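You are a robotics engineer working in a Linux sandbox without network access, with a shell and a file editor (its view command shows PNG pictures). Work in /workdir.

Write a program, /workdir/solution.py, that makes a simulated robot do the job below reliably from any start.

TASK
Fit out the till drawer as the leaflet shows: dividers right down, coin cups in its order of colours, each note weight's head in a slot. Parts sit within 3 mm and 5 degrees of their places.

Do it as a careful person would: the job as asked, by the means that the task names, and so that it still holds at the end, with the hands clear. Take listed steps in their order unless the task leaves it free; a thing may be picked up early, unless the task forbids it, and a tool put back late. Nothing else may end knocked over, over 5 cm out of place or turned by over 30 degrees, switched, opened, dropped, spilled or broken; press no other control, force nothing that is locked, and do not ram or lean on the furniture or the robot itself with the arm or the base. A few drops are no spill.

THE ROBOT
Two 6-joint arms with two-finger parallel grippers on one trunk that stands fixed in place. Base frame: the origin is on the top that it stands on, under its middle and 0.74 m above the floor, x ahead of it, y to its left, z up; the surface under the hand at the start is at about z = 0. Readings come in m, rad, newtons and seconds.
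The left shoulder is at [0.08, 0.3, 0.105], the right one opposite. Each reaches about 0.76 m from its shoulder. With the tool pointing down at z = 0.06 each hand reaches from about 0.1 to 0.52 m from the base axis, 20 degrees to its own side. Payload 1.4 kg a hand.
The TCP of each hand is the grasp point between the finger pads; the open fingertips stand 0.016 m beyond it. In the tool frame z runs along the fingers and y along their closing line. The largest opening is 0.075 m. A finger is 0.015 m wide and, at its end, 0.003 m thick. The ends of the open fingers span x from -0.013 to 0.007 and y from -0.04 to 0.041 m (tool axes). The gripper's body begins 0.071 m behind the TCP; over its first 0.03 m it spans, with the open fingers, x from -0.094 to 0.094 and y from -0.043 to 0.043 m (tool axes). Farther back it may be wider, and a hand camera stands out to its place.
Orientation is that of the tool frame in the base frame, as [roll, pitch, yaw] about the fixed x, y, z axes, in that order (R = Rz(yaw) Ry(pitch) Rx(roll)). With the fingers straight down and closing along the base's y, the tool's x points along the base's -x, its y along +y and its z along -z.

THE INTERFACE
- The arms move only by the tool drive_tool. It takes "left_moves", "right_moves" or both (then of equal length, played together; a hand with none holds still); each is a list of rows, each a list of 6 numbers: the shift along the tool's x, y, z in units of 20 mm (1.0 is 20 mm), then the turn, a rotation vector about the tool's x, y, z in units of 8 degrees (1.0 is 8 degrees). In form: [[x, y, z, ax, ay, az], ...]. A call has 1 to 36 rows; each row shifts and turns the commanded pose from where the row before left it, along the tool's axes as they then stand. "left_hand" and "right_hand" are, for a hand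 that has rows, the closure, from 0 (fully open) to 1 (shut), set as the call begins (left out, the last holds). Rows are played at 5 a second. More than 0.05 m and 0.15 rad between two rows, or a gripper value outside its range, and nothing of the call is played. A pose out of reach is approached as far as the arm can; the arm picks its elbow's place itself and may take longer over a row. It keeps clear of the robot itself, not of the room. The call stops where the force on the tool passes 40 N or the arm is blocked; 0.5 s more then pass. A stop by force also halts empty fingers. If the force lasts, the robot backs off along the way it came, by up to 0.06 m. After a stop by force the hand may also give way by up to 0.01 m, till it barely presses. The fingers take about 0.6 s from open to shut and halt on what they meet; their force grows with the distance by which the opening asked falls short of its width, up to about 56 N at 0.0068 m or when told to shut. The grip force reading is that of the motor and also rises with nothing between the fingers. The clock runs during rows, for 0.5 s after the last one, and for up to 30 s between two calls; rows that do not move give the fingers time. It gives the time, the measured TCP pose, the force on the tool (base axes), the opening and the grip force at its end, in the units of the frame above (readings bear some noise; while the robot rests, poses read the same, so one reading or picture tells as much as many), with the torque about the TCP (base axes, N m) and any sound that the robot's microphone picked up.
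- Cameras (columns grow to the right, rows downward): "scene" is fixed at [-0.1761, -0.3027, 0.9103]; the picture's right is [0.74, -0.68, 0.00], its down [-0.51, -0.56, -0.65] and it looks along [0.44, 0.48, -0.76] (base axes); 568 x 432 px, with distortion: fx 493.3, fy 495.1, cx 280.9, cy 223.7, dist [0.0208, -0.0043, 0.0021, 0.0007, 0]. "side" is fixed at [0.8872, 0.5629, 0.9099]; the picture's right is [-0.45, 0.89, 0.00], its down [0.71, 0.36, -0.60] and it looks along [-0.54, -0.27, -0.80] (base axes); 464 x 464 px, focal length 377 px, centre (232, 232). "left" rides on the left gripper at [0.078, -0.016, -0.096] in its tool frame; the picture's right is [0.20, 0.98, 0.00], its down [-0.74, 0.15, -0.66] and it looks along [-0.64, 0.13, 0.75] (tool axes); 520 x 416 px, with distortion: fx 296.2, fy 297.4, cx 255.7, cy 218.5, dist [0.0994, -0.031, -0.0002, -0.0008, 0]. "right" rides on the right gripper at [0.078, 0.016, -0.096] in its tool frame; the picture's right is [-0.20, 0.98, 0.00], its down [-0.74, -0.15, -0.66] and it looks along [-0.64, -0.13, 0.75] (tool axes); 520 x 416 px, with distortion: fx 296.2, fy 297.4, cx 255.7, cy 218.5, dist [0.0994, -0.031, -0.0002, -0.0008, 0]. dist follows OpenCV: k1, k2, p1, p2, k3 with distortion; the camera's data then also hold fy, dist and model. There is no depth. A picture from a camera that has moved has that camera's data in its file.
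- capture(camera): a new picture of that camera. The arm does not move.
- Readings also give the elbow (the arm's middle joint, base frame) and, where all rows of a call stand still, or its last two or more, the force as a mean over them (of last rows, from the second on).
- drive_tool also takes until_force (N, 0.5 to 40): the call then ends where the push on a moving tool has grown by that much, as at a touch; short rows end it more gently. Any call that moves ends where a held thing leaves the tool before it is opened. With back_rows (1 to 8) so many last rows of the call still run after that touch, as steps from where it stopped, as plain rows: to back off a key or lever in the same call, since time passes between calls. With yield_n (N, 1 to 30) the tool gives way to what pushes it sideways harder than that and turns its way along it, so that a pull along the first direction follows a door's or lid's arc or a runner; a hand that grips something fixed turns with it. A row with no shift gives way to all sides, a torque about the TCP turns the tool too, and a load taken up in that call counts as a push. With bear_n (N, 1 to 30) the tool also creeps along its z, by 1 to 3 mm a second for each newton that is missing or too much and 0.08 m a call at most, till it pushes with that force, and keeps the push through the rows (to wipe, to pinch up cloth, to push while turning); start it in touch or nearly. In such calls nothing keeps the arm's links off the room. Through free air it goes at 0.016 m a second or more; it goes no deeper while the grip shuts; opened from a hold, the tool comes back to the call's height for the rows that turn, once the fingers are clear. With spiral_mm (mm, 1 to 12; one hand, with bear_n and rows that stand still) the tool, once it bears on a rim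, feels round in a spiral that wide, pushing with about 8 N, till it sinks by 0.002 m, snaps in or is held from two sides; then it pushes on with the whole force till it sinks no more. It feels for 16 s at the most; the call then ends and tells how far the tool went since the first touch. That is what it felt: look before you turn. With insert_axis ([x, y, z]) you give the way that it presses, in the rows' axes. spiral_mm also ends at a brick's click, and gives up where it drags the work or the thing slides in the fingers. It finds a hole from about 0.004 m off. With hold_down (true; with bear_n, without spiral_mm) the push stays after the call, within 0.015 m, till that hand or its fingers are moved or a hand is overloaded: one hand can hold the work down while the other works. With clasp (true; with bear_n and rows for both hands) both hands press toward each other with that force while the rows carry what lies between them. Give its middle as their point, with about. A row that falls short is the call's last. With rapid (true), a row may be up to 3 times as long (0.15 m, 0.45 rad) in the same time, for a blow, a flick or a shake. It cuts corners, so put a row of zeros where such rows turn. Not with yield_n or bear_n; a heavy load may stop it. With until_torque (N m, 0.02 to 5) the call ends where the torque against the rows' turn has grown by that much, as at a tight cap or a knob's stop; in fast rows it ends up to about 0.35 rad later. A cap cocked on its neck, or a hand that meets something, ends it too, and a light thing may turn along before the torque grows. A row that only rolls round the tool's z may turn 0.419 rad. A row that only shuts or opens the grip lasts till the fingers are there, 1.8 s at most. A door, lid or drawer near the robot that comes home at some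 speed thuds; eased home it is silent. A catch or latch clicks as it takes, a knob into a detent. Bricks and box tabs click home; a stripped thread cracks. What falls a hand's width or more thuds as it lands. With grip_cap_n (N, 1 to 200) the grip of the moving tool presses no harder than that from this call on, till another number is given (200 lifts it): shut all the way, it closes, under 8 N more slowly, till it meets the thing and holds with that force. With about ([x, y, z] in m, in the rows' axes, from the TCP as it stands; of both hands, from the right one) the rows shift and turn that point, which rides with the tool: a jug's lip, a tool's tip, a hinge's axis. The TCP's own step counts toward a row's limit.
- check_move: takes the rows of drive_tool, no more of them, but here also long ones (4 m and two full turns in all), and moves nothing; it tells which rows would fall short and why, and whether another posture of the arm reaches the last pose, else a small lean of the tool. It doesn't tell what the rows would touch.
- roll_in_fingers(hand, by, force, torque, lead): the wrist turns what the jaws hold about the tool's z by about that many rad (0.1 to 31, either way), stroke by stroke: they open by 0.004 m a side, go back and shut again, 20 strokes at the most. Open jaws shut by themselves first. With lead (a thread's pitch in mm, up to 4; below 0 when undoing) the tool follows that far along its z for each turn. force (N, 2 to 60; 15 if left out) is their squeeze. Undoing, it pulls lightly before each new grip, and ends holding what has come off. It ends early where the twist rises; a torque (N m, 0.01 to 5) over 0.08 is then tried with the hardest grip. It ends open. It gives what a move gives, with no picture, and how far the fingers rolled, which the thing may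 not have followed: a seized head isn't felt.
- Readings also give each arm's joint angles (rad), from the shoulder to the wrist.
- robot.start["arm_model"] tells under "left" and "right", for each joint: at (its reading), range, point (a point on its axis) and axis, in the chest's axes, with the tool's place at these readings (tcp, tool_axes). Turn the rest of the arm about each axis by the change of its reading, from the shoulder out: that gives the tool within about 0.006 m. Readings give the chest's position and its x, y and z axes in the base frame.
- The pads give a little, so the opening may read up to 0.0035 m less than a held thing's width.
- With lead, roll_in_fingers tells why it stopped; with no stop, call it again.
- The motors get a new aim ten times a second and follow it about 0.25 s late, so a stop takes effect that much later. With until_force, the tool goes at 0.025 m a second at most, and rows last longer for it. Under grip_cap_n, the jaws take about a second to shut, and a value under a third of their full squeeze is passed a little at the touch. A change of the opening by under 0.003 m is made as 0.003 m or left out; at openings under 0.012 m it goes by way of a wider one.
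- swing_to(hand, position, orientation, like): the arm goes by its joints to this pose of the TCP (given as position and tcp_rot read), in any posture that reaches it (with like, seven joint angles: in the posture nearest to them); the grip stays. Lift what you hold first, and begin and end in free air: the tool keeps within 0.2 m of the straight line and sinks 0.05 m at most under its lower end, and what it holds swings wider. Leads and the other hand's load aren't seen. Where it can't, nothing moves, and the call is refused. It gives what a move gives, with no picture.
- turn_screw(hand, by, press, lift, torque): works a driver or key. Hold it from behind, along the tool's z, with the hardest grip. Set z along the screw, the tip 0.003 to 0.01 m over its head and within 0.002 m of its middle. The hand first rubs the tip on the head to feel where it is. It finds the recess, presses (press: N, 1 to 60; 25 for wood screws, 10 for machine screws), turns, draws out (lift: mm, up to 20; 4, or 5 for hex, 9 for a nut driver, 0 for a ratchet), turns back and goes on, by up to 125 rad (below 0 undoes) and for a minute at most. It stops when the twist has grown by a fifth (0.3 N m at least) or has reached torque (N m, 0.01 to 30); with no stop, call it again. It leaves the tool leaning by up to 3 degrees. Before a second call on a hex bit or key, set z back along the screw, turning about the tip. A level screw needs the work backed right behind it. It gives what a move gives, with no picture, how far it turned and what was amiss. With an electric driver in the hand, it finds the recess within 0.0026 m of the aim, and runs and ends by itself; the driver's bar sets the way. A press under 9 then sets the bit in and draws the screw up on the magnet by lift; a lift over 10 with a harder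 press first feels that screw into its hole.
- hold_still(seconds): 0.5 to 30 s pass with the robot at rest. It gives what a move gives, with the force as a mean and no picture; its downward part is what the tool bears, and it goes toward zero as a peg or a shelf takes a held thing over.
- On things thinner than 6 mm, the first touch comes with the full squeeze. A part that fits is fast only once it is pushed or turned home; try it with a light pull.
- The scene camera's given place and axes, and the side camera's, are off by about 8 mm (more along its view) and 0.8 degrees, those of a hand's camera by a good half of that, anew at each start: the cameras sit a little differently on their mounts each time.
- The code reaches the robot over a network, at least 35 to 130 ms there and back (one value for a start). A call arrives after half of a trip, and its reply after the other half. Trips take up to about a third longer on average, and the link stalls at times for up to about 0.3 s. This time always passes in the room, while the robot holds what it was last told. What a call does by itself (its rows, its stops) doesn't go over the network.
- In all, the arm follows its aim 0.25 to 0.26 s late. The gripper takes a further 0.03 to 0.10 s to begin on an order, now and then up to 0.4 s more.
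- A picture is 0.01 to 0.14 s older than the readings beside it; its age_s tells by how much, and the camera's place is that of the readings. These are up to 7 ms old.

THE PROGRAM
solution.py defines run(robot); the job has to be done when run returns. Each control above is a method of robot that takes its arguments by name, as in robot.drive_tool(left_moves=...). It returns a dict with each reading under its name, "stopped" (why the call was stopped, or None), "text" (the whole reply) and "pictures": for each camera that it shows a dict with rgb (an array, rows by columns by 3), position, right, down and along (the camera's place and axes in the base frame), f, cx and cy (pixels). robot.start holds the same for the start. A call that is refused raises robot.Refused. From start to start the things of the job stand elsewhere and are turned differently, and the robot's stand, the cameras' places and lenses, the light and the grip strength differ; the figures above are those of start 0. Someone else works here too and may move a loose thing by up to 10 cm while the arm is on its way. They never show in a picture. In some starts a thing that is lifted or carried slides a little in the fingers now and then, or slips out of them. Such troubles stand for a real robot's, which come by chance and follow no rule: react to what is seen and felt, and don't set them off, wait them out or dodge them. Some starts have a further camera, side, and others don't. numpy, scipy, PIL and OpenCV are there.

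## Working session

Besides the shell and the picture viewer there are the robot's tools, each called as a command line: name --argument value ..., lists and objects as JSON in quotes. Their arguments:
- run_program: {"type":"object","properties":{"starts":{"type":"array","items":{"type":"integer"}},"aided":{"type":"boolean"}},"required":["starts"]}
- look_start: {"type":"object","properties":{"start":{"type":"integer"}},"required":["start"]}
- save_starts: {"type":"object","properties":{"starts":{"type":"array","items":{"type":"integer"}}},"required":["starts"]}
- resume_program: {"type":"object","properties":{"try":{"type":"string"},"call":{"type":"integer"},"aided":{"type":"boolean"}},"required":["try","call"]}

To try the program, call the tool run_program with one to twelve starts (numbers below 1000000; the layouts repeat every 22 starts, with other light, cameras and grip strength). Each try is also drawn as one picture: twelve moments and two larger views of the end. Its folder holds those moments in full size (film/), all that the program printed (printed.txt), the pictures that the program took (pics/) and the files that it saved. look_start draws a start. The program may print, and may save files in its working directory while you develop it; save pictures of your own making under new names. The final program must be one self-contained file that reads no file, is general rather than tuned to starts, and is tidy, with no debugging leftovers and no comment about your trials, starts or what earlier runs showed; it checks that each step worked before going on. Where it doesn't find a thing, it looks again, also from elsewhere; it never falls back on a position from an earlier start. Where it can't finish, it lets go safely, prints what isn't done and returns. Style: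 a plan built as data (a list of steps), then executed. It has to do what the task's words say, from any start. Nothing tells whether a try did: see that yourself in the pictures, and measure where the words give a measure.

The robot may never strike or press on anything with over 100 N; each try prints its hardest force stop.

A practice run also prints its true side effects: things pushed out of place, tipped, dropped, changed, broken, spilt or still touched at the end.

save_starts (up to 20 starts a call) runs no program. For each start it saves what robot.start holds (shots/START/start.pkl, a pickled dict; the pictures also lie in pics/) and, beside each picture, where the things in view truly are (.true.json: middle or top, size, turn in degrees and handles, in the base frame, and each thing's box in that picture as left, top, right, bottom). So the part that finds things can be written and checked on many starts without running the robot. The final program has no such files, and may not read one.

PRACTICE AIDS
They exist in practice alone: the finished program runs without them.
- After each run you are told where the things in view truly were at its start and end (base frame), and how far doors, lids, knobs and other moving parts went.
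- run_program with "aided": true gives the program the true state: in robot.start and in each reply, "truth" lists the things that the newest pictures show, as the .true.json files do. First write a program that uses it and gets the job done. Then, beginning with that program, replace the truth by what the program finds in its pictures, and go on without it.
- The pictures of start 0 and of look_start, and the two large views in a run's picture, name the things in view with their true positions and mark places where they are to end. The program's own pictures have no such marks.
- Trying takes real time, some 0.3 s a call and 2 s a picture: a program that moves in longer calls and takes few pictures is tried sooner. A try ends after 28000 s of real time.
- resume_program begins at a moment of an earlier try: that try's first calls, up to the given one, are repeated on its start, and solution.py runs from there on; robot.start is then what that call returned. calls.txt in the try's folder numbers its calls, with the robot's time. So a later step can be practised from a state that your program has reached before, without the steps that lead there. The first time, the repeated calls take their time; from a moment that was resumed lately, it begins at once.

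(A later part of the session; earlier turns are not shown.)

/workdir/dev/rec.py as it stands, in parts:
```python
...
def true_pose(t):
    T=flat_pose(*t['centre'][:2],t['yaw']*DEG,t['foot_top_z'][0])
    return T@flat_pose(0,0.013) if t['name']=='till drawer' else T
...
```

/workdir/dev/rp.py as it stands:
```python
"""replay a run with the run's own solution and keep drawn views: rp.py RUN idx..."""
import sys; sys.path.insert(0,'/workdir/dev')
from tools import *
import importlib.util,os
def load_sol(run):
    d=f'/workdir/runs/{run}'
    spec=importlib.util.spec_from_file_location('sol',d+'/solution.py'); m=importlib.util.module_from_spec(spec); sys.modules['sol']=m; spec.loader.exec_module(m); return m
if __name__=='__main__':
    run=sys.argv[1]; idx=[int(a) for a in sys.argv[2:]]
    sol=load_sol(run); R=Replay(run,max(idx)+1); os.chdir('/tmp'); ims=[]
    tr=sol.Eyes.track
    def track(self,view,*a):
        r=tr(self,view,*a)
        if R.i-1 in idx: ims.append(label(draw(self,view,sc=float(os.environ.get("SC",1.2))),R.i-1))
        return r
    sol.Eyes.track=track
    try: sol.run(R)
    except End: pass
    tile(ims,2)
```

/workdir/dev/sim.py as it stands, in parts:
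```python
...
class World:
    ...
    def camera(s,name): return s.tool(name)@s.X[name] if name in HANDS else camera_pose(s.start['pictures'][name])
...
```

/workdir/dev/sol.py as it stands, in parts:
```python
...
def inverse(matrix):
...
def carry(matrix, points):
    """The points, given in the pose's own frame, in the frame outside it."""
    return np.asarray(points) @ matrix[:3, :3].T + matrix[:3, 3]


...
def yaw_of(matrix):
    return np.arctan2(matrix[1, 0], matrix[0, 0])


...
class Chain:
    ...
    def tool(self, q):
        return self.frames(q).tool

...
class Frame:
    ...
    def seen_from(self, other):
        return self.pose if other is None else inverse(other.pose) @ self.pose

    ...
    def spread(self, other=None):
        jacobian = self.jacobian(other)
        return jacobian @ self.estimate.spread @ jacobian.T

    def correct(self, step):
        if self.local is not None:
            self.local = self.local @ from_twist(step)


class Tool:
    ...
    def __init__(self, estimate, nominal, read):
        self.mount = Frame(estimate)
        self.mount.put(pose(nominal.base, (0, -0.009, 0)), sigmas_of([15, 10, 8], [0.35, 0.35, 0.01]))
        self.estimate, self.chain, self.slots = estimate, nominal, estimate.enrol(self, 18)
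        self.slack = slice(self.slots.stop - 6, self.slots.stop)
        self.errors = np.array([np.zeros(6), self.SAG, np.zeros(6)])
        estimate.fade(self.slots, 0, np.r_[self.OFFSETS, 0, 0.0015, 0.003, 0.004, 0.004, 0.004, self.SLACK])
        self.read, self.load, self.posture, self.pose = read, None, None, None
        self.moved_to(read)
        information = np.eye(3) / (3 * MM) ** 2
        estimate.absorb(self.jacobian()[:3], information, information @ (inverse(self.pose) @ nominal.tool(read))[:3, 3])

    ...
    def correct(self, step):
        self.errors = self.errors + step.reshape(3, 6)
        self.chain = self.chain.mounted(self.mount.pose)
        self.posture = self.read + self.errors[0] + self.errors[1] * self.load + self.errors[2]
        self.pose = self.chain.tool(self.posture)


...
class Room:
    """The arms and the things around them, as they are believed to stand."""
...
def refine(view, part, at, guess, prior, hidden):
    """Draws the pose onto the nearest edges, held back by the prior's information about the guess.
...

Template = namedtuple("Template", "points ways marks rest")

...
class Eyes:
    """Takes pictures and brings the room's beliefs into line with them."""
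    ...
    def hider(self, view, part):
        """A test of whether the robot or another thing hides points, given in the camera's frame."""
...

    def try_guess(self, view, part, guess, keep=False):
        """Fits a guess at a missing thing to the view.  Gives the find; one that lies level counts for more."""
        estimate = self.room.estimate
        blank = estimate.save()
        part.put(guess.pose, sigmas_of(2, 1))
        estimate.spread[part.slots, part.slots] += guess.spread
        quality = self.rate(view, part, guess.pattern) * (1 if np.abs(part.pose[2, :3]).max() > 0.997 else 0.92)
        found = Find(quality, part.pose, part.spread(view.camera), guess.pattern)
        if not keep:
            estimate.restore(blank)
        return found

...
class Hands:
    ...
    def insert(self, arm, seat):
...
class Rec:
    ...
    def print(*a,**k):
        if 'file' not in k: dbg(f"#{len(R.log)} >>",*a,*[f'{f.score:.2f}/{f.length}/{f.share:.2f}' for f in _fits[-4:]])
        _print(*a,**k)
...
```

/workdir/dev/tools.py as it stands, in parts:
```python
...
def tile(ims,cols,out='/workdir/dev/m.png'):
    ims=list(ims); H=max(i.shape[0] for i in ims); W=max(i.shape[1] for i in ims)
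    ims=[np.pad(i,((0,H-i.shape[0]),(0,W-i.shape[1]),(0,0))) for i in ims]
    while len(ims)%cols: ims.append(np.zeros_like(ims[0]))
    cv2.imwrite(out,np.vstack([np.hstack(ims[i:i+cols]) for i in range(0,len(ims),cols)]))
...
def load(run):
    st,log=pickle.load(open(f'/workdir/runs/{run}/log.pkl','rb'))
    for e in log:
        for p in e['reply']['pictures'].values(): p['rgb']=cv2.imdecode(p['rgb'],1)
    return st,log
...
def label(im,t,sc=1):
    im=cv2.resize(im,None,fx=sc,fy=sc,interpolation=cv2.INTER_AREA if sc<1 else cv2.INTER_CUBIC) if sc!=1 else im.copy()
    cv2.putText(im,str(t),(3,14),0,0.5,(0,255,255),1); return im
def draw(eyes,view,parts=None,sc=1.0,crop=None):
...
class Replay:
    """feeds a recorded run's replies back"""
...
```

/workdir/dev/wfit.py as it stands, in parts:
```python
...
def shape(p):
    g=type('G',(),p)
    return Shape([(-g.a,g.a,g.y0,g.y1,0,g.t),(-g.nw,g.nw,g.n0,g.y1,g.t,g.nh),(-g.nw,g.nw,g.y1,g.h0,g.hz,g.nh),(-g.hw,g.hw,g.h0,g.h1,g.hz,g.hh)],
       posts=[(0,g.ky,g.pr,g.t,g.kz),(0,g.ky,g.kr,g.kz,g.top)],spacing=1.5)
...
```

run_program --starts '[8,5,19,12]' --aided true

```text
start 8: the program ran to its end; ended at 1665 s after 832 calls; force stops 0; side effects: none; picture: runs/030_start8/film.png
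truly, at the start (base frame, m): till drawer middle [0.304, -0.13, 0.033], turned -88.0 degrees; long divider middle [0.326, 0.26, 0.029], turned 15.0 degrees; short divider middle [0.339, 0.212, 0.029], turned 15.0 degrees; short divider middle [0.352, 0.163, 0.029], turned 15.0 degrees; short divider middle [0.365, 0.115, 0.029], turned 15.0 degrees; coin cup middle [0.336, -0.609, 0.019], turned 99.0 degrees; coin cup middle [0.118, -0.494, 0.019], turned 168.0 degrees; coin cup middle [0.053, -0.619, 0.019], turned 47.0 degrees; coin cup middle [0.22, -0.372, 0.019], turned -173.0 degrees; note weight middle [0.519, -0.465, 0.021], turned 0.0 degrees; note weight middle [0.449, -0.356, 0.021], turned 102.0 degrees; note weight middle [0.418, -0.451, 0.021], turned -11.0 degrees; note weight middle [0.452, -0.639, 0.021], turned -134.0 degrees; divider rack middle [0.345, 0.188, 0.009], turned -75.0 degrees; till drawer leaflet middle [0.607, -0.096, 0.133], turned -89.0 degrees
truly, at the end (base frame, m): till drawer middle [0.3, -0.131, 0.033], turned -88.0 degrees; long divider middle [0.27, -0.132, 0.031], turned -88.0 degrees; short divider middle [0.311, -0.047, 0.031], turned 2.0 degrees; short divider middle [0.316, -0.215, 0.031], turned 2.0 degrees; short divider middle [0.313, -0.131, 0.031], turned 2.0 degrees; coin cup middle [0.231, -0.008, 0.027], turned 92.0 degrees; coin cup middle [0.233, -0.092, 0.027], turned -88.0 degrees; coin cup middle [0.235, -0.176, 0.027], turned 92.0 degrees; coin cup middle [0.238, -0.26, 0.027], turned -88.0 degrees; note weight middle [0.386, -0.172, 0.029], turned -87.0 degrees; note weight middle [0.383, -0.087, 0.029], turned -88.0 degrees; note weight middle [0.388, -0.256, 0.029], turned -87.0 degrees; note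 weight middle [0.381, -0.003, 0.029], turned -89.0 degrees; divider rack middle [0.345, 0.187, 0.009], turned -75.0 degrees
the short dividers: the short divider slipped out of the left hand; trying again
the coin cups: the blue cup slipped out of the right hand; trying again
the note weights: the note weight slipped out of the right hand; trying again
The drawer is fitted out.

start 5: the program ran to its end; ended at 1817 s after 862 calls; force stops 0; side effects: none; picture: runs/030_start5/film.png
truly, at the start (base frame, m): till drawer middle [0.301, 0.051, 0.033], turned -94.0 degrees; long divider middle [0.3, 0.47, 0.029], turned 24.0 degrees; short divider middle [0.321, 0.425, 0.029], turned 24.0 degrees; short divider middle [0.341, 0.379, 0.029], turned 24.0 degrees; short divider middle [0.361, 0.333, 0.029], turned 24.0 degrees; coin cup middle [0.362, -0.372, 0.019], turned -15.0 degrees; coin cup middle [0.179, -0.231, 0.019], turned 137.0 degrees; coin cup middle [0.231, -0.394, 0.019], turned 57.0 degrees; coin cup middle [0.283, -0.204, 0.019], turned -86.0 degrees; note weight middle [0.536, -0.183, 0.021], turned -95.0 degrees; note weight middle [0.431, -0.248, 0.021], turned 99.0 degrees; note weight middle [0.497, -0.31, 0.021], turned -97.0 degrees; note weight middle [0.546, -0.431, 0.021], turned -41.0 degrees; divider rack middle [0.331, 0.402, 0.009], turned -66.0 degrees; till drawer leaflet middle [0.624, 0.078, 0.133], turned -93.0 degrees
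truly, at the end (base frame, m): till drawer middle [0.301, 0.05, 0.033], turned -94.0 degrees; long divider middle [0.271, 0.053, 0.031], turned -94.0 degrees; short divider middle [0.32, 0.133, 0.031], turned -4.0 degrees; short divider middle [0.314, 0.049, 0.031], turned -4.0 degrees; short divider middle [0.309, -0.035, 0.031], turned -4.0 degrees; coin cup middle [0.244, 0.18, 0.027], turned -94.0 degrees; coin cup middle [0.239, 0.096, 0.027], turned -94.0 degrees; coin cup middle [0.233, 0.012, 0.027], turned 86.0 degrees; coin cup middle [0.228, -0.071, 0.027], turned -94.0 degrees; note weight middle [0.383, 0.003, 0.029], turned -94.0 degrees; note weight middle [0.394, 0.17, 0.029], turned -94.0 degrees; note weight middle [0.377, -0.081, 0.029], turned -94.0 degrees; note weight middle [0.388, 0.087, 0.029], turned -94.0 degrees; divider rack middle [0.331, 0.401, 0.009], turned -66.0 degrees
the short dividers: the short divider slipped out of the left hand; trying again
the coin cups: the red cup slipped out of the right hand; trying again
the note weights: the note weight slipped out of the right hand; trying again
the note weights: the note weight is not where it was; trying again
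The drawer is fitted out.

start 19: the program ran to its end; ended at 2578 s after 1170 calls; force stops 0; side effects: till short on the floor; picture: runs/030_start19/film.png
truly, at the start (base frame, m): till drawer middle [0.288, 0.116, 0.033], turned -90.0 degrees; long divider middle [0.391, 0.518, 0.029], turned -1.0 degrees; short divider middle [0.39, 0.468, 0.029], turned -1.0 degrees; short divider middle [0.39, 0.418, 0.029], turned -1.0 degrees; short divider middle [0.389, 0.368, 0.029], turned -1.0 degrees; coin cup middle [0.3, -0.284, 0.019], turned -97.0 degrees; coin cup middle [0.181, -0.196, 0.019], turned -112.0 degrees; coin cup middle [0.224, -0.39, 0.019], turned 93.0 degrees; coin cup middle [0.303, -0.183, 0.019], turned -91.0 degrees; note weight middle [0.453, -0.143, 0.021], turned 78.0 degrees; note weight middle [0.455, -0.187, 0.021], turned -88.0 degrees; note weight middle [0.504, -0.279, 0.021], turned 31.0 degrees; note weight middle [0.382, -0.298, 0.021], turned -4.0 degrees; divider rack middle [0.39, 0.443, 0.009], turned -91.0 degrees; till drawer leaflet middle [0.603, 0.128, 0.133], turned -90.0 degrees
truly, at the end (base frame, m): till drawer middle [0.387, -0.291, 0.033], turned -87.0 degrees; long divider middle [0.357, -0.293, 0.031], turned -87.0 degrees; short divider middle [0.24, -0.951, -0.737], turned 123.0 degrees; short divider middle [0.395, -0.206, 0.031], turned 3.0 degrees; short divider middle [0.406, -0.405, 0.048], turned -1.0 degrees; coin cup middle [0.274, -0.515, 0.019], turned -177.0 degrees; coin cup middle [0.181, -0.196, 0.019], turned -112.0 degrees; coin cup middle [0.222, -0.391, 0.019], turned 91.0 degrees; coin cup middle [0.345, -0.509, 0.019], turned -87.0 degrees; note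 weight middle [0.48, -0.47, 0.021], turned 93.0 degrees; note weight middle [0.468, -0.49, 0.021], turned -83.0 degrees; note weight middle [0.534, -0.495, 0.021], turned 104.0 degrees; note weight middle [0.402, -0.521, 0.021], turned 23.0 degrees; divider rack middle [0.39, 0.443, 0.009], turned -91.0 degrees
the short dividers: the short divider slipped out of the left hand; trying again
the short dividers: the short divider did not go in; trying again
the short dividers: the short divider did not go in; trying again
the short dividers: the short divider is not where it was; trying again
the short dividers: the short divider cannot be fitted with this grip; trying again
Not done: the short dividers, the coin cups, the note weights (the short divider was not found).

start 12: the program ran to its end; ended at 1933 s after 895 calls; force stops 0; side effects: none; picture: runs/030_start12/film.png
truly, at the start (base frame, m): till drawer middle [0.383, 0.31, 0.033], turned -88.0 degrees; long divider middle [0.253, 0.707, 0.029], turned 12.0 degrees; short divider middle [0.263, 0.658, 0.029], turned 12.0 degrees; short divider middle [0.274, 0.609, 0.029], turned 12.0 degrees; short divider middle [0.284, 0.56, 0.029], turned 12.0 degrees; coin cup middle [0.354, -0.109, 0.019], turned -109.0 degrees; coin cup middle [0.148, 0.041, 0.019], turned -52.0 degrees; coin cup middle [0.129, -0.092, 0.019], turned -137.0 degrees; coin cup middle [0.345, 0.048, 0.019], turned -113.0 degrees; note weight middle [0.473, 0.065, 0.021], turned -82.0 degrees; note weight middle [0.526, -0.004, 0.021], turned -98.0 degrees; note weight middle [0.485, -0.057, 0.021], turned -103.0 degrees; note weight middle [0.627, -0.163, 0.021], turned -34.0 degrees; till drawer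 leaflet middle [0.672, 0.25, 0.133], turned -87.0 degrees; divider rack middle [0.268, 0.634, 0.009], turned -78.0 degrees
truly, at the end (base frame, m): till drawer middle [0.383, 0.31, 0.033], turned -88.0 degrees; long divider middle [0.353, 0.309, 0.031], turned 92.0 degrees; short divider middle [0.393, 0.394, 0.031], turned 2.0 degrees; short divider middle [0.396, 0.31, 0.031], turned 2.0 degrees; short divider middle [0.399, 0.227, 0.031], turned 2.0 degrees; coin cup middle [0.281, -0.058, 0.019], turned -140.0 degrees; coin cup middle [0.316, 0.349, 0.027], turned 92.0 degrees; coin cup middle [0.319, 0.266, 0.027], turned -88.0 degrees; coin cup middle [0.322, 0.182, 0.027], turned -87.0 degrees; note weight middle [0.473, 0.065, 0.021], turned -82.0 degrees; note weight middle [0.526, -0.004, 0.021], turned -98.0 degrees; note weight middle [0.485, -0.057, 0.021], turned -103.0 degrees; note weight middle [0.627, -0.163, 0.021], turned -34.0 degrees; divider rack middle [0.268, 0.634, 0.009], turned -78.0 degrees
the short dividers: the short divider slipped out of the left hand; trying again
the coin cups: the red cup slipped out of the left hand; trying again
the coin cups: the fingers did not get the red cup; trying again
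the coin cups: the red cup is not where it was; trying again
the coin cups: the red cup is not where it was; trying again
the coin cups: the red cup is not where it was; trying again
the coin cups: the red cup is not where it was; trying again
the coin cups: the fingers did not get the red cup; trying again
the coin cups: the red cup is not where it was; trying again
Not done: the coin cups, the note weights (too many tries failed).
```

```bash
cd /workdir; grep -v "^#[0-9]* \(hov\|go[0-9]\|\[\)" runs/030_start19/dbg.txt | cut -c1-190 | sed -n '4,60p'
```

```text
   at grip [1.5 -1.0 1.0][0.0 0.8 -0.3] l69 opening 5.2
#100 LEFT [-0.0 3.5 -0.2][3.6 0.0 -0.0] T0/0 E0,2,-1,0 d73 l65 d74 l54 | d73 l66 d75 l54
#102 PICK long divider left cost 1.2 final True spot [22.0 0.0 33.0] lean -16 t=217
   at grip [1.1 0.2 -1.4][-0.2 0.1 -0.2] l43 | l57 opening 5.5
#128 up [10.1 -0.3 80.2][10.6 3.8 62.2] r0 h-0,0,-1,0 F-3 T62/80 E-1,0,0,0 d74 l66 d76 l75
#154 LEFT [-0.1 -0.4 -0.3][-0.4 0.3 -0.2] T0/0 E-1,0,-1,1 d74 l50 d76 l76 | d74 l61 d76 l54
#156 PICK short divider left cost 1.0 final True spot [0.0 0.0 33.0] lean -16 t=347
   at grip [0.5 -0.2 0.2][-0.2 0.2 -0.1] s79 opening 5.1
   at grip [0.5 0.0 0.2][-0.0 0.2 -0.0] s79 opening 0.0
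#168 FAULT drop short divider row 6/13 [336.8 249.0 87.3][0.0 0.1 -1.1]
#168 >> the short dividers: the short divider slipped out of the left hand; trying again 0.76/2532/0.67 0.54/798/0.78 0.82/591/0.58 0.79/447/0.43
#168 locate short divider -> #180 [351.9 273.8 60.8][89.4 0.6 4.1]
#180 PICK short divider left cost 7.7 final False spot [105.0 0.0 23.0] lean -24 t=393
   at grip [1.1 -0.8 5.0][0.1 0.1 0.0] s87 opening 44.9
#190 HAND OVER at [378.5 66.2 187.0][56.0 -39.4 46.2]
#197 PICK short divider right cost 0.0 final False spot [30.0 0.0 33.0] lean -24 t=422
   at grip [1.9 -2.4 -1.7][0.5 0.4 0.2] s53 | s49 opening 5.1
#229 up [4.3 3.8 69.4][4.4 5.2 62.3] r1 h-2,-6,-1,-0 F0 T57/66 E-7,-7,5,3 d76 s35 d82 s44 | d76 s36 d82 s48
#253 up [6.2 4.7 69.2][6.4 3.4 59.4] r1 h-3,-5,0,-0 F-1 T56/65 E-6,-7,3,4 d76 s30 d83 s49 | d77 s31 d83 s53
#274 up [3.6 3.2 70.0][3.7 3.4 62.3] r0 h-3,-4,2,-0 F-0 T60/66 E-5,-6,2,4 d79 s34 d82 s52 | d79 s36 d82 s55
#292 up [5.8 5.6 78.8][6.4 4.9 62.8] r0 h-3,-4,4,-0 F0 T60/75 E-5,-5,3,4 d79 s25 d83 s52 | d79 s29 d83 s54
#307 up [2.8 1.6 74.3][3.2 1.3 60.3] r-0 h-3,-4,7,-0 F-1 T58/70 E-5,-5,2,4 d79 s27 d83 s55 | d79 s33 d83 s57
#329 up [3.9 7.3 80.4][4.5 6.1 63.9] r1 h-2,-3,10,-0 F-0 T62/76 E-5,-6,2,4 d78 s16 d82 s50 | d78 s26 d82 s53
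#329 >> the short dividers: the short divider did not go in; trying again 0.78/1422/0.45 0.26/306/0.28 0.82/1329/0.31 0.53/867/0.67
   set down at [430.0 -447.8 0.0][0.0 0.0 0.0]
#352 LEFT [432.1 -449.9 0.0][1.2 -0.3 -0.2] T-8/-8 E6,-1,-2,-1 d0 s75 d0 s72
#352 locate short divider -> #365 [433.3 -448.8 -0.9][0.7 -0.6 -0.3]
#368 PICK short divider left cost 1.0 final True spot [0.0 0.0 33.0] lean -16 t=965
   at grip [1.0 0.2 0.0][-0.1 0.2 -0.1] s74 opening 5.1
#405 up [9.1 -0.8 73.2][9.3 -3.0 64.0] r0 h-2,-0,-0,-0 F-2 T65/75 E-1,1,-1,-2 d79 s69 d55 s62 | d79 s73 d53 s63
#432 LEFT [1.1 0.4 -0.6][-0.0 0.0 -0.0] T0/0 E0,1,-1,0 d79 s77 d68 s61
#434 PICK short divider left cost 1.0 final True spot [0.0 0.0 33.0] lean -16 t=1160
   at grip [0.6 0.4 -0.4][-0.1 0.3 -0.2] s83 opening 5.1
#478 LEFT [0.4 0.4 -0.2][-0.3 0.3 -0.2] T0/0 E-1,2,-1,0 d78 s77 d72 s66
#481 PICK short divider right cost 2.2 final True spot [30.0 0.0 33.0] lean -24 t=1302
   at grip [0.4 1.7 0.8][-0.2 0.6 -0.1] s73 opening 4.9
#512 up [6.1 3.7 74.7][6.4 7.0 64.7] r1 h3,-7,-0,-0 F-2 T59/69 E-5,-8,6,6 d73 s26 d76 s52 | d72 s23 d76 s58
#530 up [5.0 6.6 76.6][5.3 4.7 64.8] r0 h3,-6,1,-0 F-2 T61/71 E-5,-8,4,6 d74 s27 d77 s55 | d75 s30 d77 s57
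#551 up [2.1 1.8 69.7][2.4 1.5 58.7] r0 h3,-6,2,-0 F-3 T55/64 E-5,-8,4,6 d72 s19 d77 s56 | d72 s16 d77 s57
#569 up [5.2 6.1 78.7][5.5 5.2 66.4] r1 h3,-6,3,-0 F-2 T63/73 E-4,-8,3,6 d75 s30 d77 s54 | d75 s31 d77 s55
#587 up [-0.8 0.0 66.5][-0.6 -2.8 57.1] r-1 h3,-6,6,-0 F-3 T53/61 E-5,-8,4,5 d73 s28 d77 s54 | d73 s16 d77 s54
#611 up [-1.1 3.1 84.7][1.8 2.0 48.2] r-2 h1,-5,17,0 F-5 T46/79 E-4,-7,2,5 d69 s16 d71 s55 | d69 s40 d71 s57
#611 >> the short dividers: the short divider did not go in; trying again 0.69/1251/0.38 0.40/321/0.28 0.71/2292/0.53 0.57/966/0.77
   set down at [405.0 -422.9 0.0][0.0 0.0 -20.0]
#633 LEFT [376.2 -396.7 12.7][0.7 1.5 -21.3] T-1/60 E404,79,1,-53 d0 s18 d0 s15 | d0 s33 d0 s21
#633 locate short divider -> #644 [383.7 -395.0 12.3][3.6 2.0 162.6]
#644 PICK short divider right cost 9.6 final False spot [-15.0 0.0 33.0] lean -16 t=1813
#650 >> the short dividers: the short divider is not where it was; trying again 0.28/645/0.62 0.16/681/0.63 0.16/666/0.61 0.31/759/0.77
#650 locate short divider -> #659 [387.9 -291.2 0.1][0.0 0.0 3.7]
#659 PICK short divider right cost 3.8 final True spot [15.0 0.0 33.0] lean -24 t=1829
   at grip [2.3 0.6 0.3][0.1 0.7 0.2] s57 | s60 opening 5.1
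#673 locate drawer -> #740 [393.3 -293.0 0.2][-0.1 -0.0 -86.9]
#769 up [14.8 11.2 62.9][14.8 6.7 60.8] r1 h-5,-9,-5,0 F-3 T62/65 E-4,-9,-1,-2 d74 s14 d37 s67 | d74 s15 d52 s68
#769 >> the short dividers: the short divider cannot be fitted with this grip; trying again 0.74/1242/0.44 0.15/396/0.51 0.52/651/0.15 0.68/648/0.69
   set down at [230.0 -612.7 0.0][0.0 0.0 -40.0]
#792 LEFT [230.2 -613.1 -0.0][-0.0 -0.0 -39.8] T? d0 s3 d11 s2 | d0 s3 d53 s4
#792 locate short divider #1168 >> Not done: the short dividers, the coin cups, the note weights (the short divider was not found). 0.09/561/0.64 0.14/363/0.48 0.07/639/0.93 0.09/603/0.92
```

```bash
cd /workdir; grep -v "^#[0-9]* \(hov\|go[0-9]\|\[\)" runs/030_start12/dbg.txt | cut -c1-190 | grep -A32 "FAULT drop red"; grep -B2 -A3 "not where" runs/030_start5/dbg.txt | cut -c1-200
```

```text
#464 FAULT drop red cup row 3/32 [402.6 -33.4 81.3][2.1 0.1 73.8]
#464 >> the coin cups: the red cup slipped out of the left hand; trying again 0.00/0/0.00 0.78/117/0.11 0.74/1032/0.89 0.61/999/0.89
#464 locate red cup -> #472 [354.1 -75.6 38.5][-137.9 114.8 0.0]
#472 PICK red cup right cost 5.8 final False spot [20.0 0.0 14.0] lean 24 t=1125
   at grip [-0.1 -1.1 0.1][0.4 0.2 -0.1] r96 opening 63.8
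#480 HAND OVER at [242.2 -4.8 210.8][-41.3 -79.8 -91.9]
#487 PICK red cup left cost 0.0 final False spot [0.0 0.0 29.0] lean -8 t=1161
   at grip [-3.7 16.7 -5.5][-3.5 -1.2 -1.5] r41 | r47 opening 0.0
#497 >> the coin cups: the fingers did not get the red cup; trying again 0.44/1086/0.96 0.41/954/0.83 0.45/948/0.82 0.47/948/0.82
   set down at [330.0 -180.8 38.0][61.6 169.1 0.0]
#519 LEFT [331.4 -183.3 38.6][-61.4 -168.9 1.8] T-8/-8 E2,-4,0,1 d0 r91 d0 r89
#519 locate red cup -> #524 [331.2 -183.0 38.6][-61.4 -168.9 1.8]
#524 locate blue cup -> #527 [125.1 -91.6 0.3][0.0 0.0 42.3]
#527 PICK blue cup right cost 5.0 final False spot [0.0 -5.0 29.0] lean -8 t=1264
   at grip [0.1 -0.1 0.4][-0.0 0.3 -0.2] b62 opening 3.4
   set down at [180.0 -5.8 0.0][0.0 0.0 0.0]
#556 LEFT [179.9 -7.0 0.0][0.1 0.2 0.4] T-8/-8 E-2,-1,0,0 d78 b79 d0 b76
#559 PICK blue cup left cost 0.8 final True spot [0.0 0.0 29.0] lean -8 t=1321
   at grip [2.1 -0.6 0.3][0.2 0.5 -0.4] b68 opening 3.0
#592 LEFT [0.1 0.6 -0.1][0.0 0.4 -0.1] T0/0 E0,-1,0,0 d78 b68 d66 b84
#594 PICK red cup right cost 5.6 final False spot [-20.0 0.0 14.0] lean 16 t=1386
   at grip [-0.9 -0.5 -1.0][0.1 -0.2 -0.3] r89 opening 63.5
#604 HAND OVER at [305.3 -10.6 265.6][-9.6 -117.4 -111.7]
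#611 PICK red cup left cost 0.0 final False spot [0.0 -5.0 29.0] lean -8 t=1410
#617 >> the coin cups: the red cup is not where it was; trying again 0.44/1068/0.94 0.37/915/0.79 0.37/918/0.79 0.37/915/0.79
   set down at [255.0 -80.8 38.0][155.9 -90.0 -0.0]
#640 LEFT [255.2 -81.6 38.4][155.7 -89.6 0.6] T-8/-8 E-1,-1,0,0 d0 r92 d0 r78
#640 locate red cup -> #645 [254.9 -82.0 38.6][155.6 -89.6 0.6]
#645 PICK red cup right cost 6.0 final False spot [-20.0 0.0 14.0] lean -0 t=1464
   at grip [-0.8 0.3 0.6][-0.3 -0.0 0.2] r89 opening 63.8
#653 HAND OVER at [386.1 -105.0 285.7][-47.5 84.3 48.9]
#660 PICK red cup left cost 0.0 final False spot [0.0 0.0 29.0] lean -32 t=1487
#666 >> the coin cups: the red cup is not where it was; trying again 0.37/828/0.70 0.31/1020/0.91 0.36/1032/0.92 0.33/1020/0.92
#700 LEFT [-2.5 1.4 -0.1][-0.6 0.4 -2.3] T0/0 E0,0,-1,0 d85 n43 d77 n25 | d85 n43 d77 n28
#702 PICK note weight left cost 1.6 final True spot [0.0 0.0 32.0] lean -16 t=1575
#708 >> the note weights: the note weight is not where it was; trying again 0.51/531/0.66 0.39/771/0.85 0.40/768/0.84 0.40/768/0.85
#708 locate note weight -> #711 [398.9 171.2 7.9][0.7 0.2 -96.9]
#711 locate note weight -> #717 [538.5 -184.6 0.1][0.0 -0.1 -95.5]
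#717 PICK note weight right cost 1.6 final True spot [0.0 0.0 32.0] lean -24 t=1594
```

```bash
cd /workdir; export OMP_NUM_THREADS=1 OPENBLAS_NUM_THREADS=1; awk '/#180 PICK/{c=1} c' runs/030_start19/dbg.txt | head -n 14 | cut -c1-170; sed -n '193,222p' runs/030_start19/calls.txt | tr '\n' ';' | cut -c1-1500; echo; sed -n '30,70p' dev/tools.py
```

```text
#180 PICK short divider left cost 7.7 final False spot [105.0 0.0 23.0] lean -24 t=393
   at grip [1.1 -0.8 5.0][0.1 0.1 0.0] s87 opening 44.9
#190 HAND OVER at [378.5 66.2 187.0][56.0 -39.4 46.2]
#194 [372.1 69.5 183.9][57.2 -39.2 45.5] d0 s66 d0 s0
#197 [377.8 67.5 181.9][57.2 -39.1 45.9] d0 s68 d0 s0
#197 PICK short divider right cost 0.0 final False spot [30.0 0.0 33.0] lean -24 t=422
   at grip [1.9 -2.4 -1.7][0.5 0.4 0.2] s53 | s49 opening 5.1
#211 [376.9 69.1 180.1][58.1 -36.8 48.2] d0 s42 d86 s0 | d0 s37 d86 s0
#217 [293.9 26.9 77.1][-1.3 -1.1 -1.2] d74 s35 d81 s42 | d74 s36 d80 s51
#221 hov [0.8 0.7 -0.5][0.8 0.0 -1.5] r9 h-3,-5,-1,-0 F3 T50/52 E-7,-6,5,4 d78 s34 d82 s41 | d78 s34 d82 s43
#226 go4 [5.8 4.9 56.5][6.0 6.2 47.6] r1 h-3,-6,-1,-0 F3 T43/53 E-7,-6,5,4 d78 s31 d83 s42 | d78 s29 d83 s53
#229 up [4.3 3.8 69.4][4.4 5.2 62.3] r1 h-2,-6,-1,-0 F0 T57/66 E-7,-7,5,3 d76 s35 d82 s44 | d76 s36 d82 s48
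#233 hov [0.6 -3.6 0.1][0.7 -0.9 -1.9] r-10 h-2,-7,-0,-0 F2 T51/52 E-7,-8,4,5 d77 s30 d82 s41 | d77 s32 d82 s57
#236 hov [0.8 -2.0 -0.1][0.8 -1.2 2.6] r-10 h-2,-8,-1,-0 F1 T52/52 E-8,-7,4,7 d76 s28 d82 s44 | d76 s30 d82 s58
193 395.6 s capture;194 395.7 s capture;195 399.6 s drive_tool;196 399.7 s capture;197 399.8 s capture;198 400.8 s swing_to;199 407.0 s drive_tool;200 407.0 s capture;201 411.6 s drive_tool;202 411.6 s capture;203 414.8 s drive_tool;204 416.6 s drive_tool;205 417.6 s drive_tool;206 419.4 s drive_tool;207 422.5 s drive_tool;208 423.4 s swing_to;209 429.4 s drive_tool;210 429.5 s capture;211 429.6 s capture;212 431.2 s swing_to;213 437.8 s drive_tool;214 438.9 s swing_to;215 443.2 s drive_tool;216 443.3 s capture;217 443.4 s capture;218 445.1 s swing_to;219 450.5 s drive_tool;220 450.6 s capture;221 450.7 s capture;222 459.4 s drive_tool;

        L=sol.outline(view,p.shape,p.seen_from(view.camera),eyes.hider(view,p))
        for q,w in zip(L.pixels,L.inward): cv2.circle(im,tuple(np.round(((q+.5)*sc-.5)*8).astype(int)),5,(0,255,0) if w else (255,0,255),-1,cv2.LINE_AA,3)
    if crop: x,y,w,h=[int(c*sc) for c in crop]; im=im[y:y+h,x:x+w]
    return im
RUNS=['010_start46']+[f'011_start{s}' for s in (66,47,48,53,54,58,60,62,64,65)]
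class End(BaseException): pass
class Replay:
    """feeds a recorded run's replies back"""
    class Refused(Exception): pass
    def __init__(s,run,upto=None): s.start,s.log=load(run); s.i=0; s.upto=upto or len(s.log)
    def __getattr__(s,name):
        def call(**k):
            if s.i>=s.upto: raise End
            e=s.log[s.i]; s.i+=1
            if e['call']!=name: print('diverged at',s.i,name,e['call']); raise End
            if e['reply'].get('refused'): raise s.Refused(e['reply']['refused'])
            return e['reply']
        return call
```

```bash
cd /workdir; export OMP_NUM_THREADS=1 OPENBLAS_NUM_THREADS=1; time SC=1.0 python dev/rp.py 030_start19 199 201 209 215 216 220 2>&1 | tail -n 3
```

```text
the short dividers: the short divider slipped out of the left hand; trying again
real	1m10.620s
user	1m9.665s
sys	0m1.638s
```

View /workdir/dev/m.png

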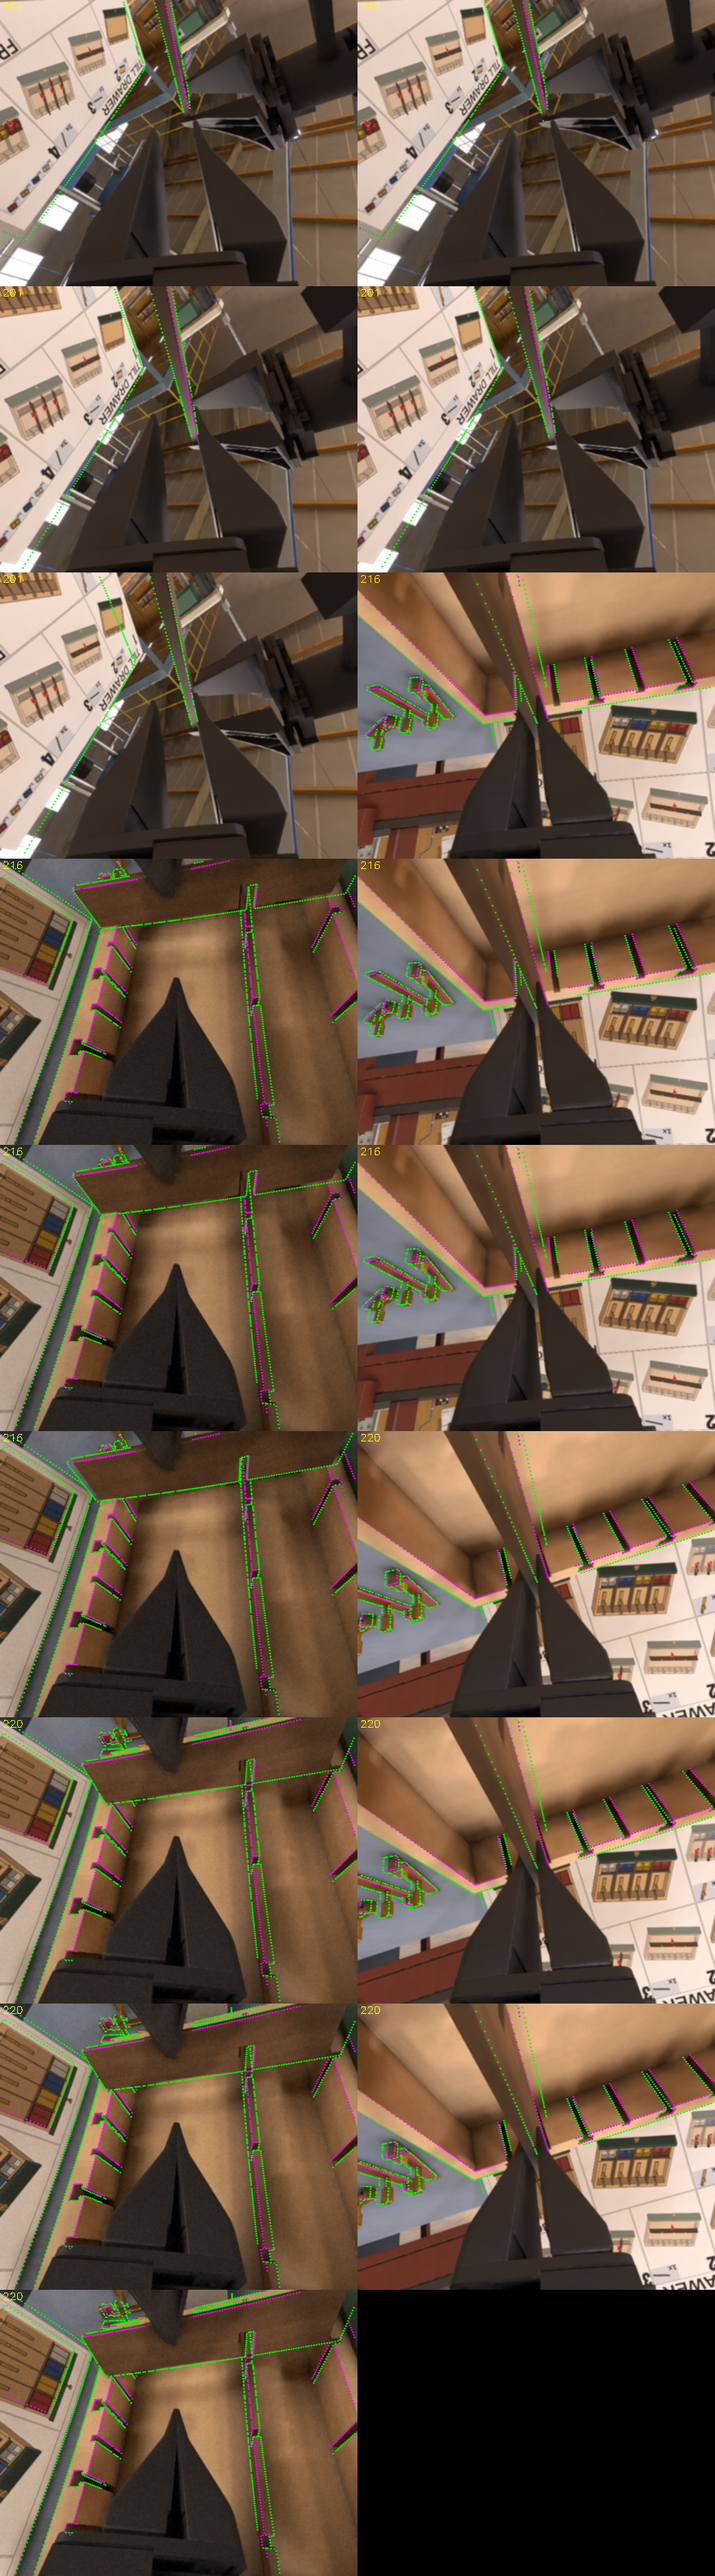

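```bash
cd /workdir; mkdir -p dev/ops; cat > dev/ops.py <<'EOF'
"""ops.py RUN...: replay a run with its own solution; record the top-level filter operations into dev/ops/RUN-k.pkl (with pictures, <40MB each)"""
import sys; sys.path.insert(0,'/workdir/dev')
from tools import *
from rp import load_sol
import os
run=sys.argv[1]; sol=load_sol(run)
raw=pickle.load(open(f'/workdir/runs/{run}/log.pkl','rb'))[1]
R=Replay(run,int(sys.argv[2]) if len(sys.argv)>2 else None); os.makedirs('/tmp/'+run,exist_ok=True); os.chdir('/tmp/'+run)
G={'depth':0,'on':False}; ops=[]; used=set()
def enc(x):
    room=G['F'].room
    if isinstance(x,sol.Part): return ('@part',room.parts.index(x))
    if isinstance(x,sol.Arm): return ('@arm',x.hand)
    if isinstance(x,sol.Tool): return ('@tool',[h for h,a in room.arms.items() if a.tool is x][0])
    if isinstance(x,sol.View): return ('@view',x.idx)
    for t in ('Grip','Find','Template'):
        if isinstance(x,getattr(sol,t)): return ('@nt',t,[enc(v) for v in x])
    if isinstance(x,list): return [enc(v) for v in x]
    return x
def hook(cls,name,skip=lambda *a,**k:False):
    f=getattr(cls,name)
    def g(self,*a,**k):
        top=G['on'] and G['depth']==0 and not skip(*a,**k); i0=R.i
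        if top:
            room=G['F'].room
            ops.append(dict(i=R.i,name=name,on=None if cls is sol.Eyes else enc(self),a=enc(list(a)),k=k,rng=room.random.bit_generator.state,
                arms={h:(enc(x.held),enc(x.held.grip) if x.held else None,x.opening) for h,x in room.arms.items()},by=sys._getframe(2 if name in('watch','track') else 1).f_code.co_name))
        G['depth']+=1
        try: r=f(self,*a,**k)
        finally: G['depth']-=1
        if name=='take': r.idx=i0
        if top: used.update(range(i0,R.i))
        return r
    setattr(cls,name,g)
for n in ('moved_to','strain'): hook(sol.Tool,n)
for n in ('put','loosen','attach','shift','expect'): hook(sol.Frame,n)
for n in ('forget','jog'): hook(sol.Part,n)
for n in ('take','track','watch','search'): hook(sol.Eyes,n)
hook(sol.Eyes,'try_guess',lambda *a,keep=False:not keep); hook(sol.Eyes,'support',lambda *a:True)
prep=sol._Fitter.prepare
def prepare(F):
    r=prep(F); G['F']=F; G['on']=True; e=F.room.estimate
    G['snap']=pickle.dumps((e.spread,[{k:enc(v) for k,v in vars(m).items() if k in('parent','local','errors','read','load')} for m in e.members],F.eyes.table_tints))
    return r
sol._Fitter.prepare=prepare
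try: sol.run(R)
except End: pass
used=sorted(used)
pickle.dump((R.start,G['snap'],ops),open(f'/workdir/dev/ops/{run}.ops','wb'))
for k in range(0,len(used),90): pickle.dump({i:raw[i]['reply'] for i in used[k:k+90]},open(f'/workdir/dev/ops/{run}-{k//90}.pkl','wb'))
print(run,len(ops),'ops',len(used),'pictures, calls',R.i,'of',len(R.log))
EOF
cat > dev/shadow.py <<'EOF'
"""shadow.py RUN [first last]: play recorded filter operations with the current code; D=idx,idx draws; V=1 prints each watch"""
import sys; sys.path.insert(0,'/workdir/dev')
from tools import *
import os,sol
exec(open('/workdir/dev/rec.py').read(),vars(sol))
if os.environ.get('PATCH'): exec(open(os.environ['PATCH']).read(),vars(sol))
run=sys.argv[1]; first,last=map(int,sys.argv[2:4]) if len(sys.argv)>2 else (0,9999)
st,snap,ops=pickle.load(open(f'/workdir/dev/ops/{run}.ops','rb')); replies={}
for f in glob.glob(f'/workdir/dev/ops/{run}-*.pkl'): replies.update(pickle.load(open(f,'rb')))
class Bot:
    start=st; i=0
    def capture(s,camera):
        r=replies[s.i]; s.i+=1; p=r['pictures'][camera]; return {'pictures':{camera:{**p,'rgb':cv2.imdecode(p['rgb'],1)}}}
bot=Bot(); room=sol.Room(bot); eyes=sol.Eyes(bot,room); views={}
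def dec(x):
    if isinstance(x,tuple) and x and isinstance(x[0],str):
        return {'@part':lambda i:room.parts[i],'@arm':lambda h:room.arms[h],'@tool':lambda h:room.arms[h].tool,'@view':lambda i:views[i],'@nt':lambda t,v:getattr(sol,t)(*dec(v))}[x[0]](*x[1:])
    return [dec(v) for v in x] if isinstance(x,list) else x
room.estimate.spread,states,eyes.table_tints=pickle.loads(snap)
for m,s in zip(room.estimate.members,states): vars(m).update({k:dec(v) for k,v in s.items()})
for a in room.arms.values(): a.tool.correct(np.zeros(18))
tk=eyes.take
def take(name):
    i=bot.i; views[i]=tk(name)
    for k in sorted(views)[:-4]: del views[k]
    return views[i]
eyes.take=take
def error(part,idx):
    T=sum([replies[i].get('truth') or [] for i in idx],[])
    ts=[t for t in T if t['name']==part.name or 'cup' in part.name and t['name']=='coin cup']; ds=[t for t in T if t['name']=='till drawer']
    if not ts or not ds: return None
    t=min(ts,key=lambda t:np.linalg.norm(t['centre']-part.middle)); rel=part.seen_from(room.drawer)
    if np.linalg.norm(t['centre']-part.middle)>0.04 or (np.abs(rel[:2,3])>(0.17,0.12)).any(): return None
    d=sol.carry(rel,part.shape.middle)-sol.carry(sol.inverse(sol.true_pose(ds[0])),t['centre'])
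    return np.r_[d*1e3,(sol.yaw_of(rel)/sol.DEG-t['yaw']+ds[0]['yaw']+90)%180-90]
D=[int(x) for x in os.environ.get('D','').split(',') if x]; ims=[]; stats={}; unseen=[]; t0=time.process_time()
for op in ops:
    if op['i']>last: break
    bot.i=op['i']; room.random.bit_generator.state=op['rng']
    for p in room.parts: p.grip=None
    for h,(held,grip,opening) in op['arms'].items():
        a=room.arms[h]; a.held,a.opening=dec(held),opening
        if held: a.held.grip=dec(grip)
    a=dec(op['a'])
    try: r=getattr(dec(op['on']) or eyes,op['name'])(*a,**op['k'])
    except KeyError: break
    idx=range(op['i'],bot.i) if op['name']=='watch' else [op['i']-1] if op['name']=='track' else []
    ims+=[label(draw(eyes,views[i],sc=float(os.environ.get('SC',1))),i) for i in idx if i in D]
    if op['name']=='watch' and op['i']>=first:
        part=a[1][-1]; e=error(part,idx)
        fs=[sol.refine(views[i],p,*[p.seen_from(views[i].camera)]*2,np.eye(6)*1e12,eyes.hider(views[i],p)) for i in idx for p in a[1]]
        if e is not None and len(idx)==2: stats.setdefault(part.name.split()[-1],[]).append([*e,*[f.score*100 for f in fs]])
        if part not in r: unseen.append(f"{op['i']}{part.name[0]}/{op['by'][:3]}")
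        if os.environ.get('V'): print(op['i'],op['by'],part.name[:2],a[0][0].hand[0],'E',None if e is None else e.round(1),' '.join(f'{f.score*100:.0f}/{f.length}' for f in fs),'cam',(a[0][0].camera.local[:3,3]*1e3).round(1),(np.sqrt(np.diag(a[0][0].camera.spread(a[0][0].tool)))[:3]*1e3).round(1))
        if 'HOOK' in vars(sol): sol.HOOK(locals())
for k,v in stats.items():
    v=np.array(v); print(f'{run} {k:8s} n={len(v):3d} rms',np.sqrt((v[:,:4]**2).mean(0)).round(2),'>2mm',(np.abs(v[:,:2]).max(1)>2).sum(),'>3.5',(np.abs(v[:,:3]).max(1)>3.5).sum(),'scores',v[:,4:].mean(0).round())
print('  unseen',*unseen,f'cpu {time.process_time()-t0:.0f}')
if ims: tile(ims,int(os.environ.get('COLS',3)))
EOF
export OMP_NUM_THREADS=1 OPENBLAS_NUM_THREADS=1; free -m | head -n 2; (python dev/ops.py 030_start19 612; python dev/ops.py 030_start5) 2>&1 | grep -v "^the \|^The " & (python dev/ops.py 030_start12 670;  python dev/ops.py 030_start8) 2>&1 | grep -v "^the \|^The "; wait; ls -la dev/ops
```

```text
               total        used        free      shared  buff/cache   available
Mem:            3984         342        3373          13         498        3641
030_start12 849 ops 233 pictures, calls 670 of 895
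030_start8 1111 ops 317 pictures, calls 832 of 832
030_start19 808 ops 252 pictures, calls 612 of 1170
030_start5 1151 ops 324 pictures, calls 862 of 862
total 363280
drwxr-xr-x 2 agent agent     4096 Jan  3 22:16 .
drwxr-xr-x 9 agent agent     4096 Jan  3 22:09 ..
-rw-r--r-- 1 agent agent 25673240 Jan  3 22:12 030_start12-0.pkl
-rw-r--r-- 1 agent agent 25126485 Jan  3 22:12 030_start12-1.pkl
-rw-r--r-- 1 agent agent 14117031 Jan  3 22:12 030_start12-2.pkl
-rw-r--r-- 1 agent agent  3408551 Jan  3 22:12 030_start12.ops
-rw-r--r-- 1 agent agent 28504168 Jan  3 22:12 030_start19-0.pkl
-rw-r--r-- 1 agent agent 28159134 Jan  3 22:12 030_start19-1.pkl
-rw-r--r-- 1 agent agent 22177509 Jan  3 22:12 030_start19-2.pkl
-rw-r--r-- 1 agent agent  3363292 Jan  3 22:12 030_start19.ops
-rw-r--r-- 1 agent agent 30323361 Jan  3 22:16 030_start5-0.pkl
-rw-r--r-- 1 agent agent 30186517 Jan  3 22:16 030_start5-1.pkl
-rw-r--r-- 1 agent agent 30736868 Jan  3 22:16 030_start5-2.pkl
-rw-r--r-- 1 agent agent 18523147 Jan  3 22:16 030_start5-3.pkl
-rw-r--r-- 1 agent agent  3504236 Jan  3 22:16 030_start5.ops
-rw-r--r-- 1 agent agent 29978452 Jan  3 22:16 030_start8-0.pkl
-rw-r--r-- 1 agent agent 29161277 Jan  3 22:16 030_start8-1.pkl
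-rw-r--r-- 1 agent agent 29628924 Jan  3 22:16 030_start8-2.pkl
-rw-r--r-- 1 agent agent 15886237 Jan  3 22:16 030_start8-3.pkl
-rw-r--r-- 1 agent agent  3489838 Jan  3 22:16 030_start8.ops
```

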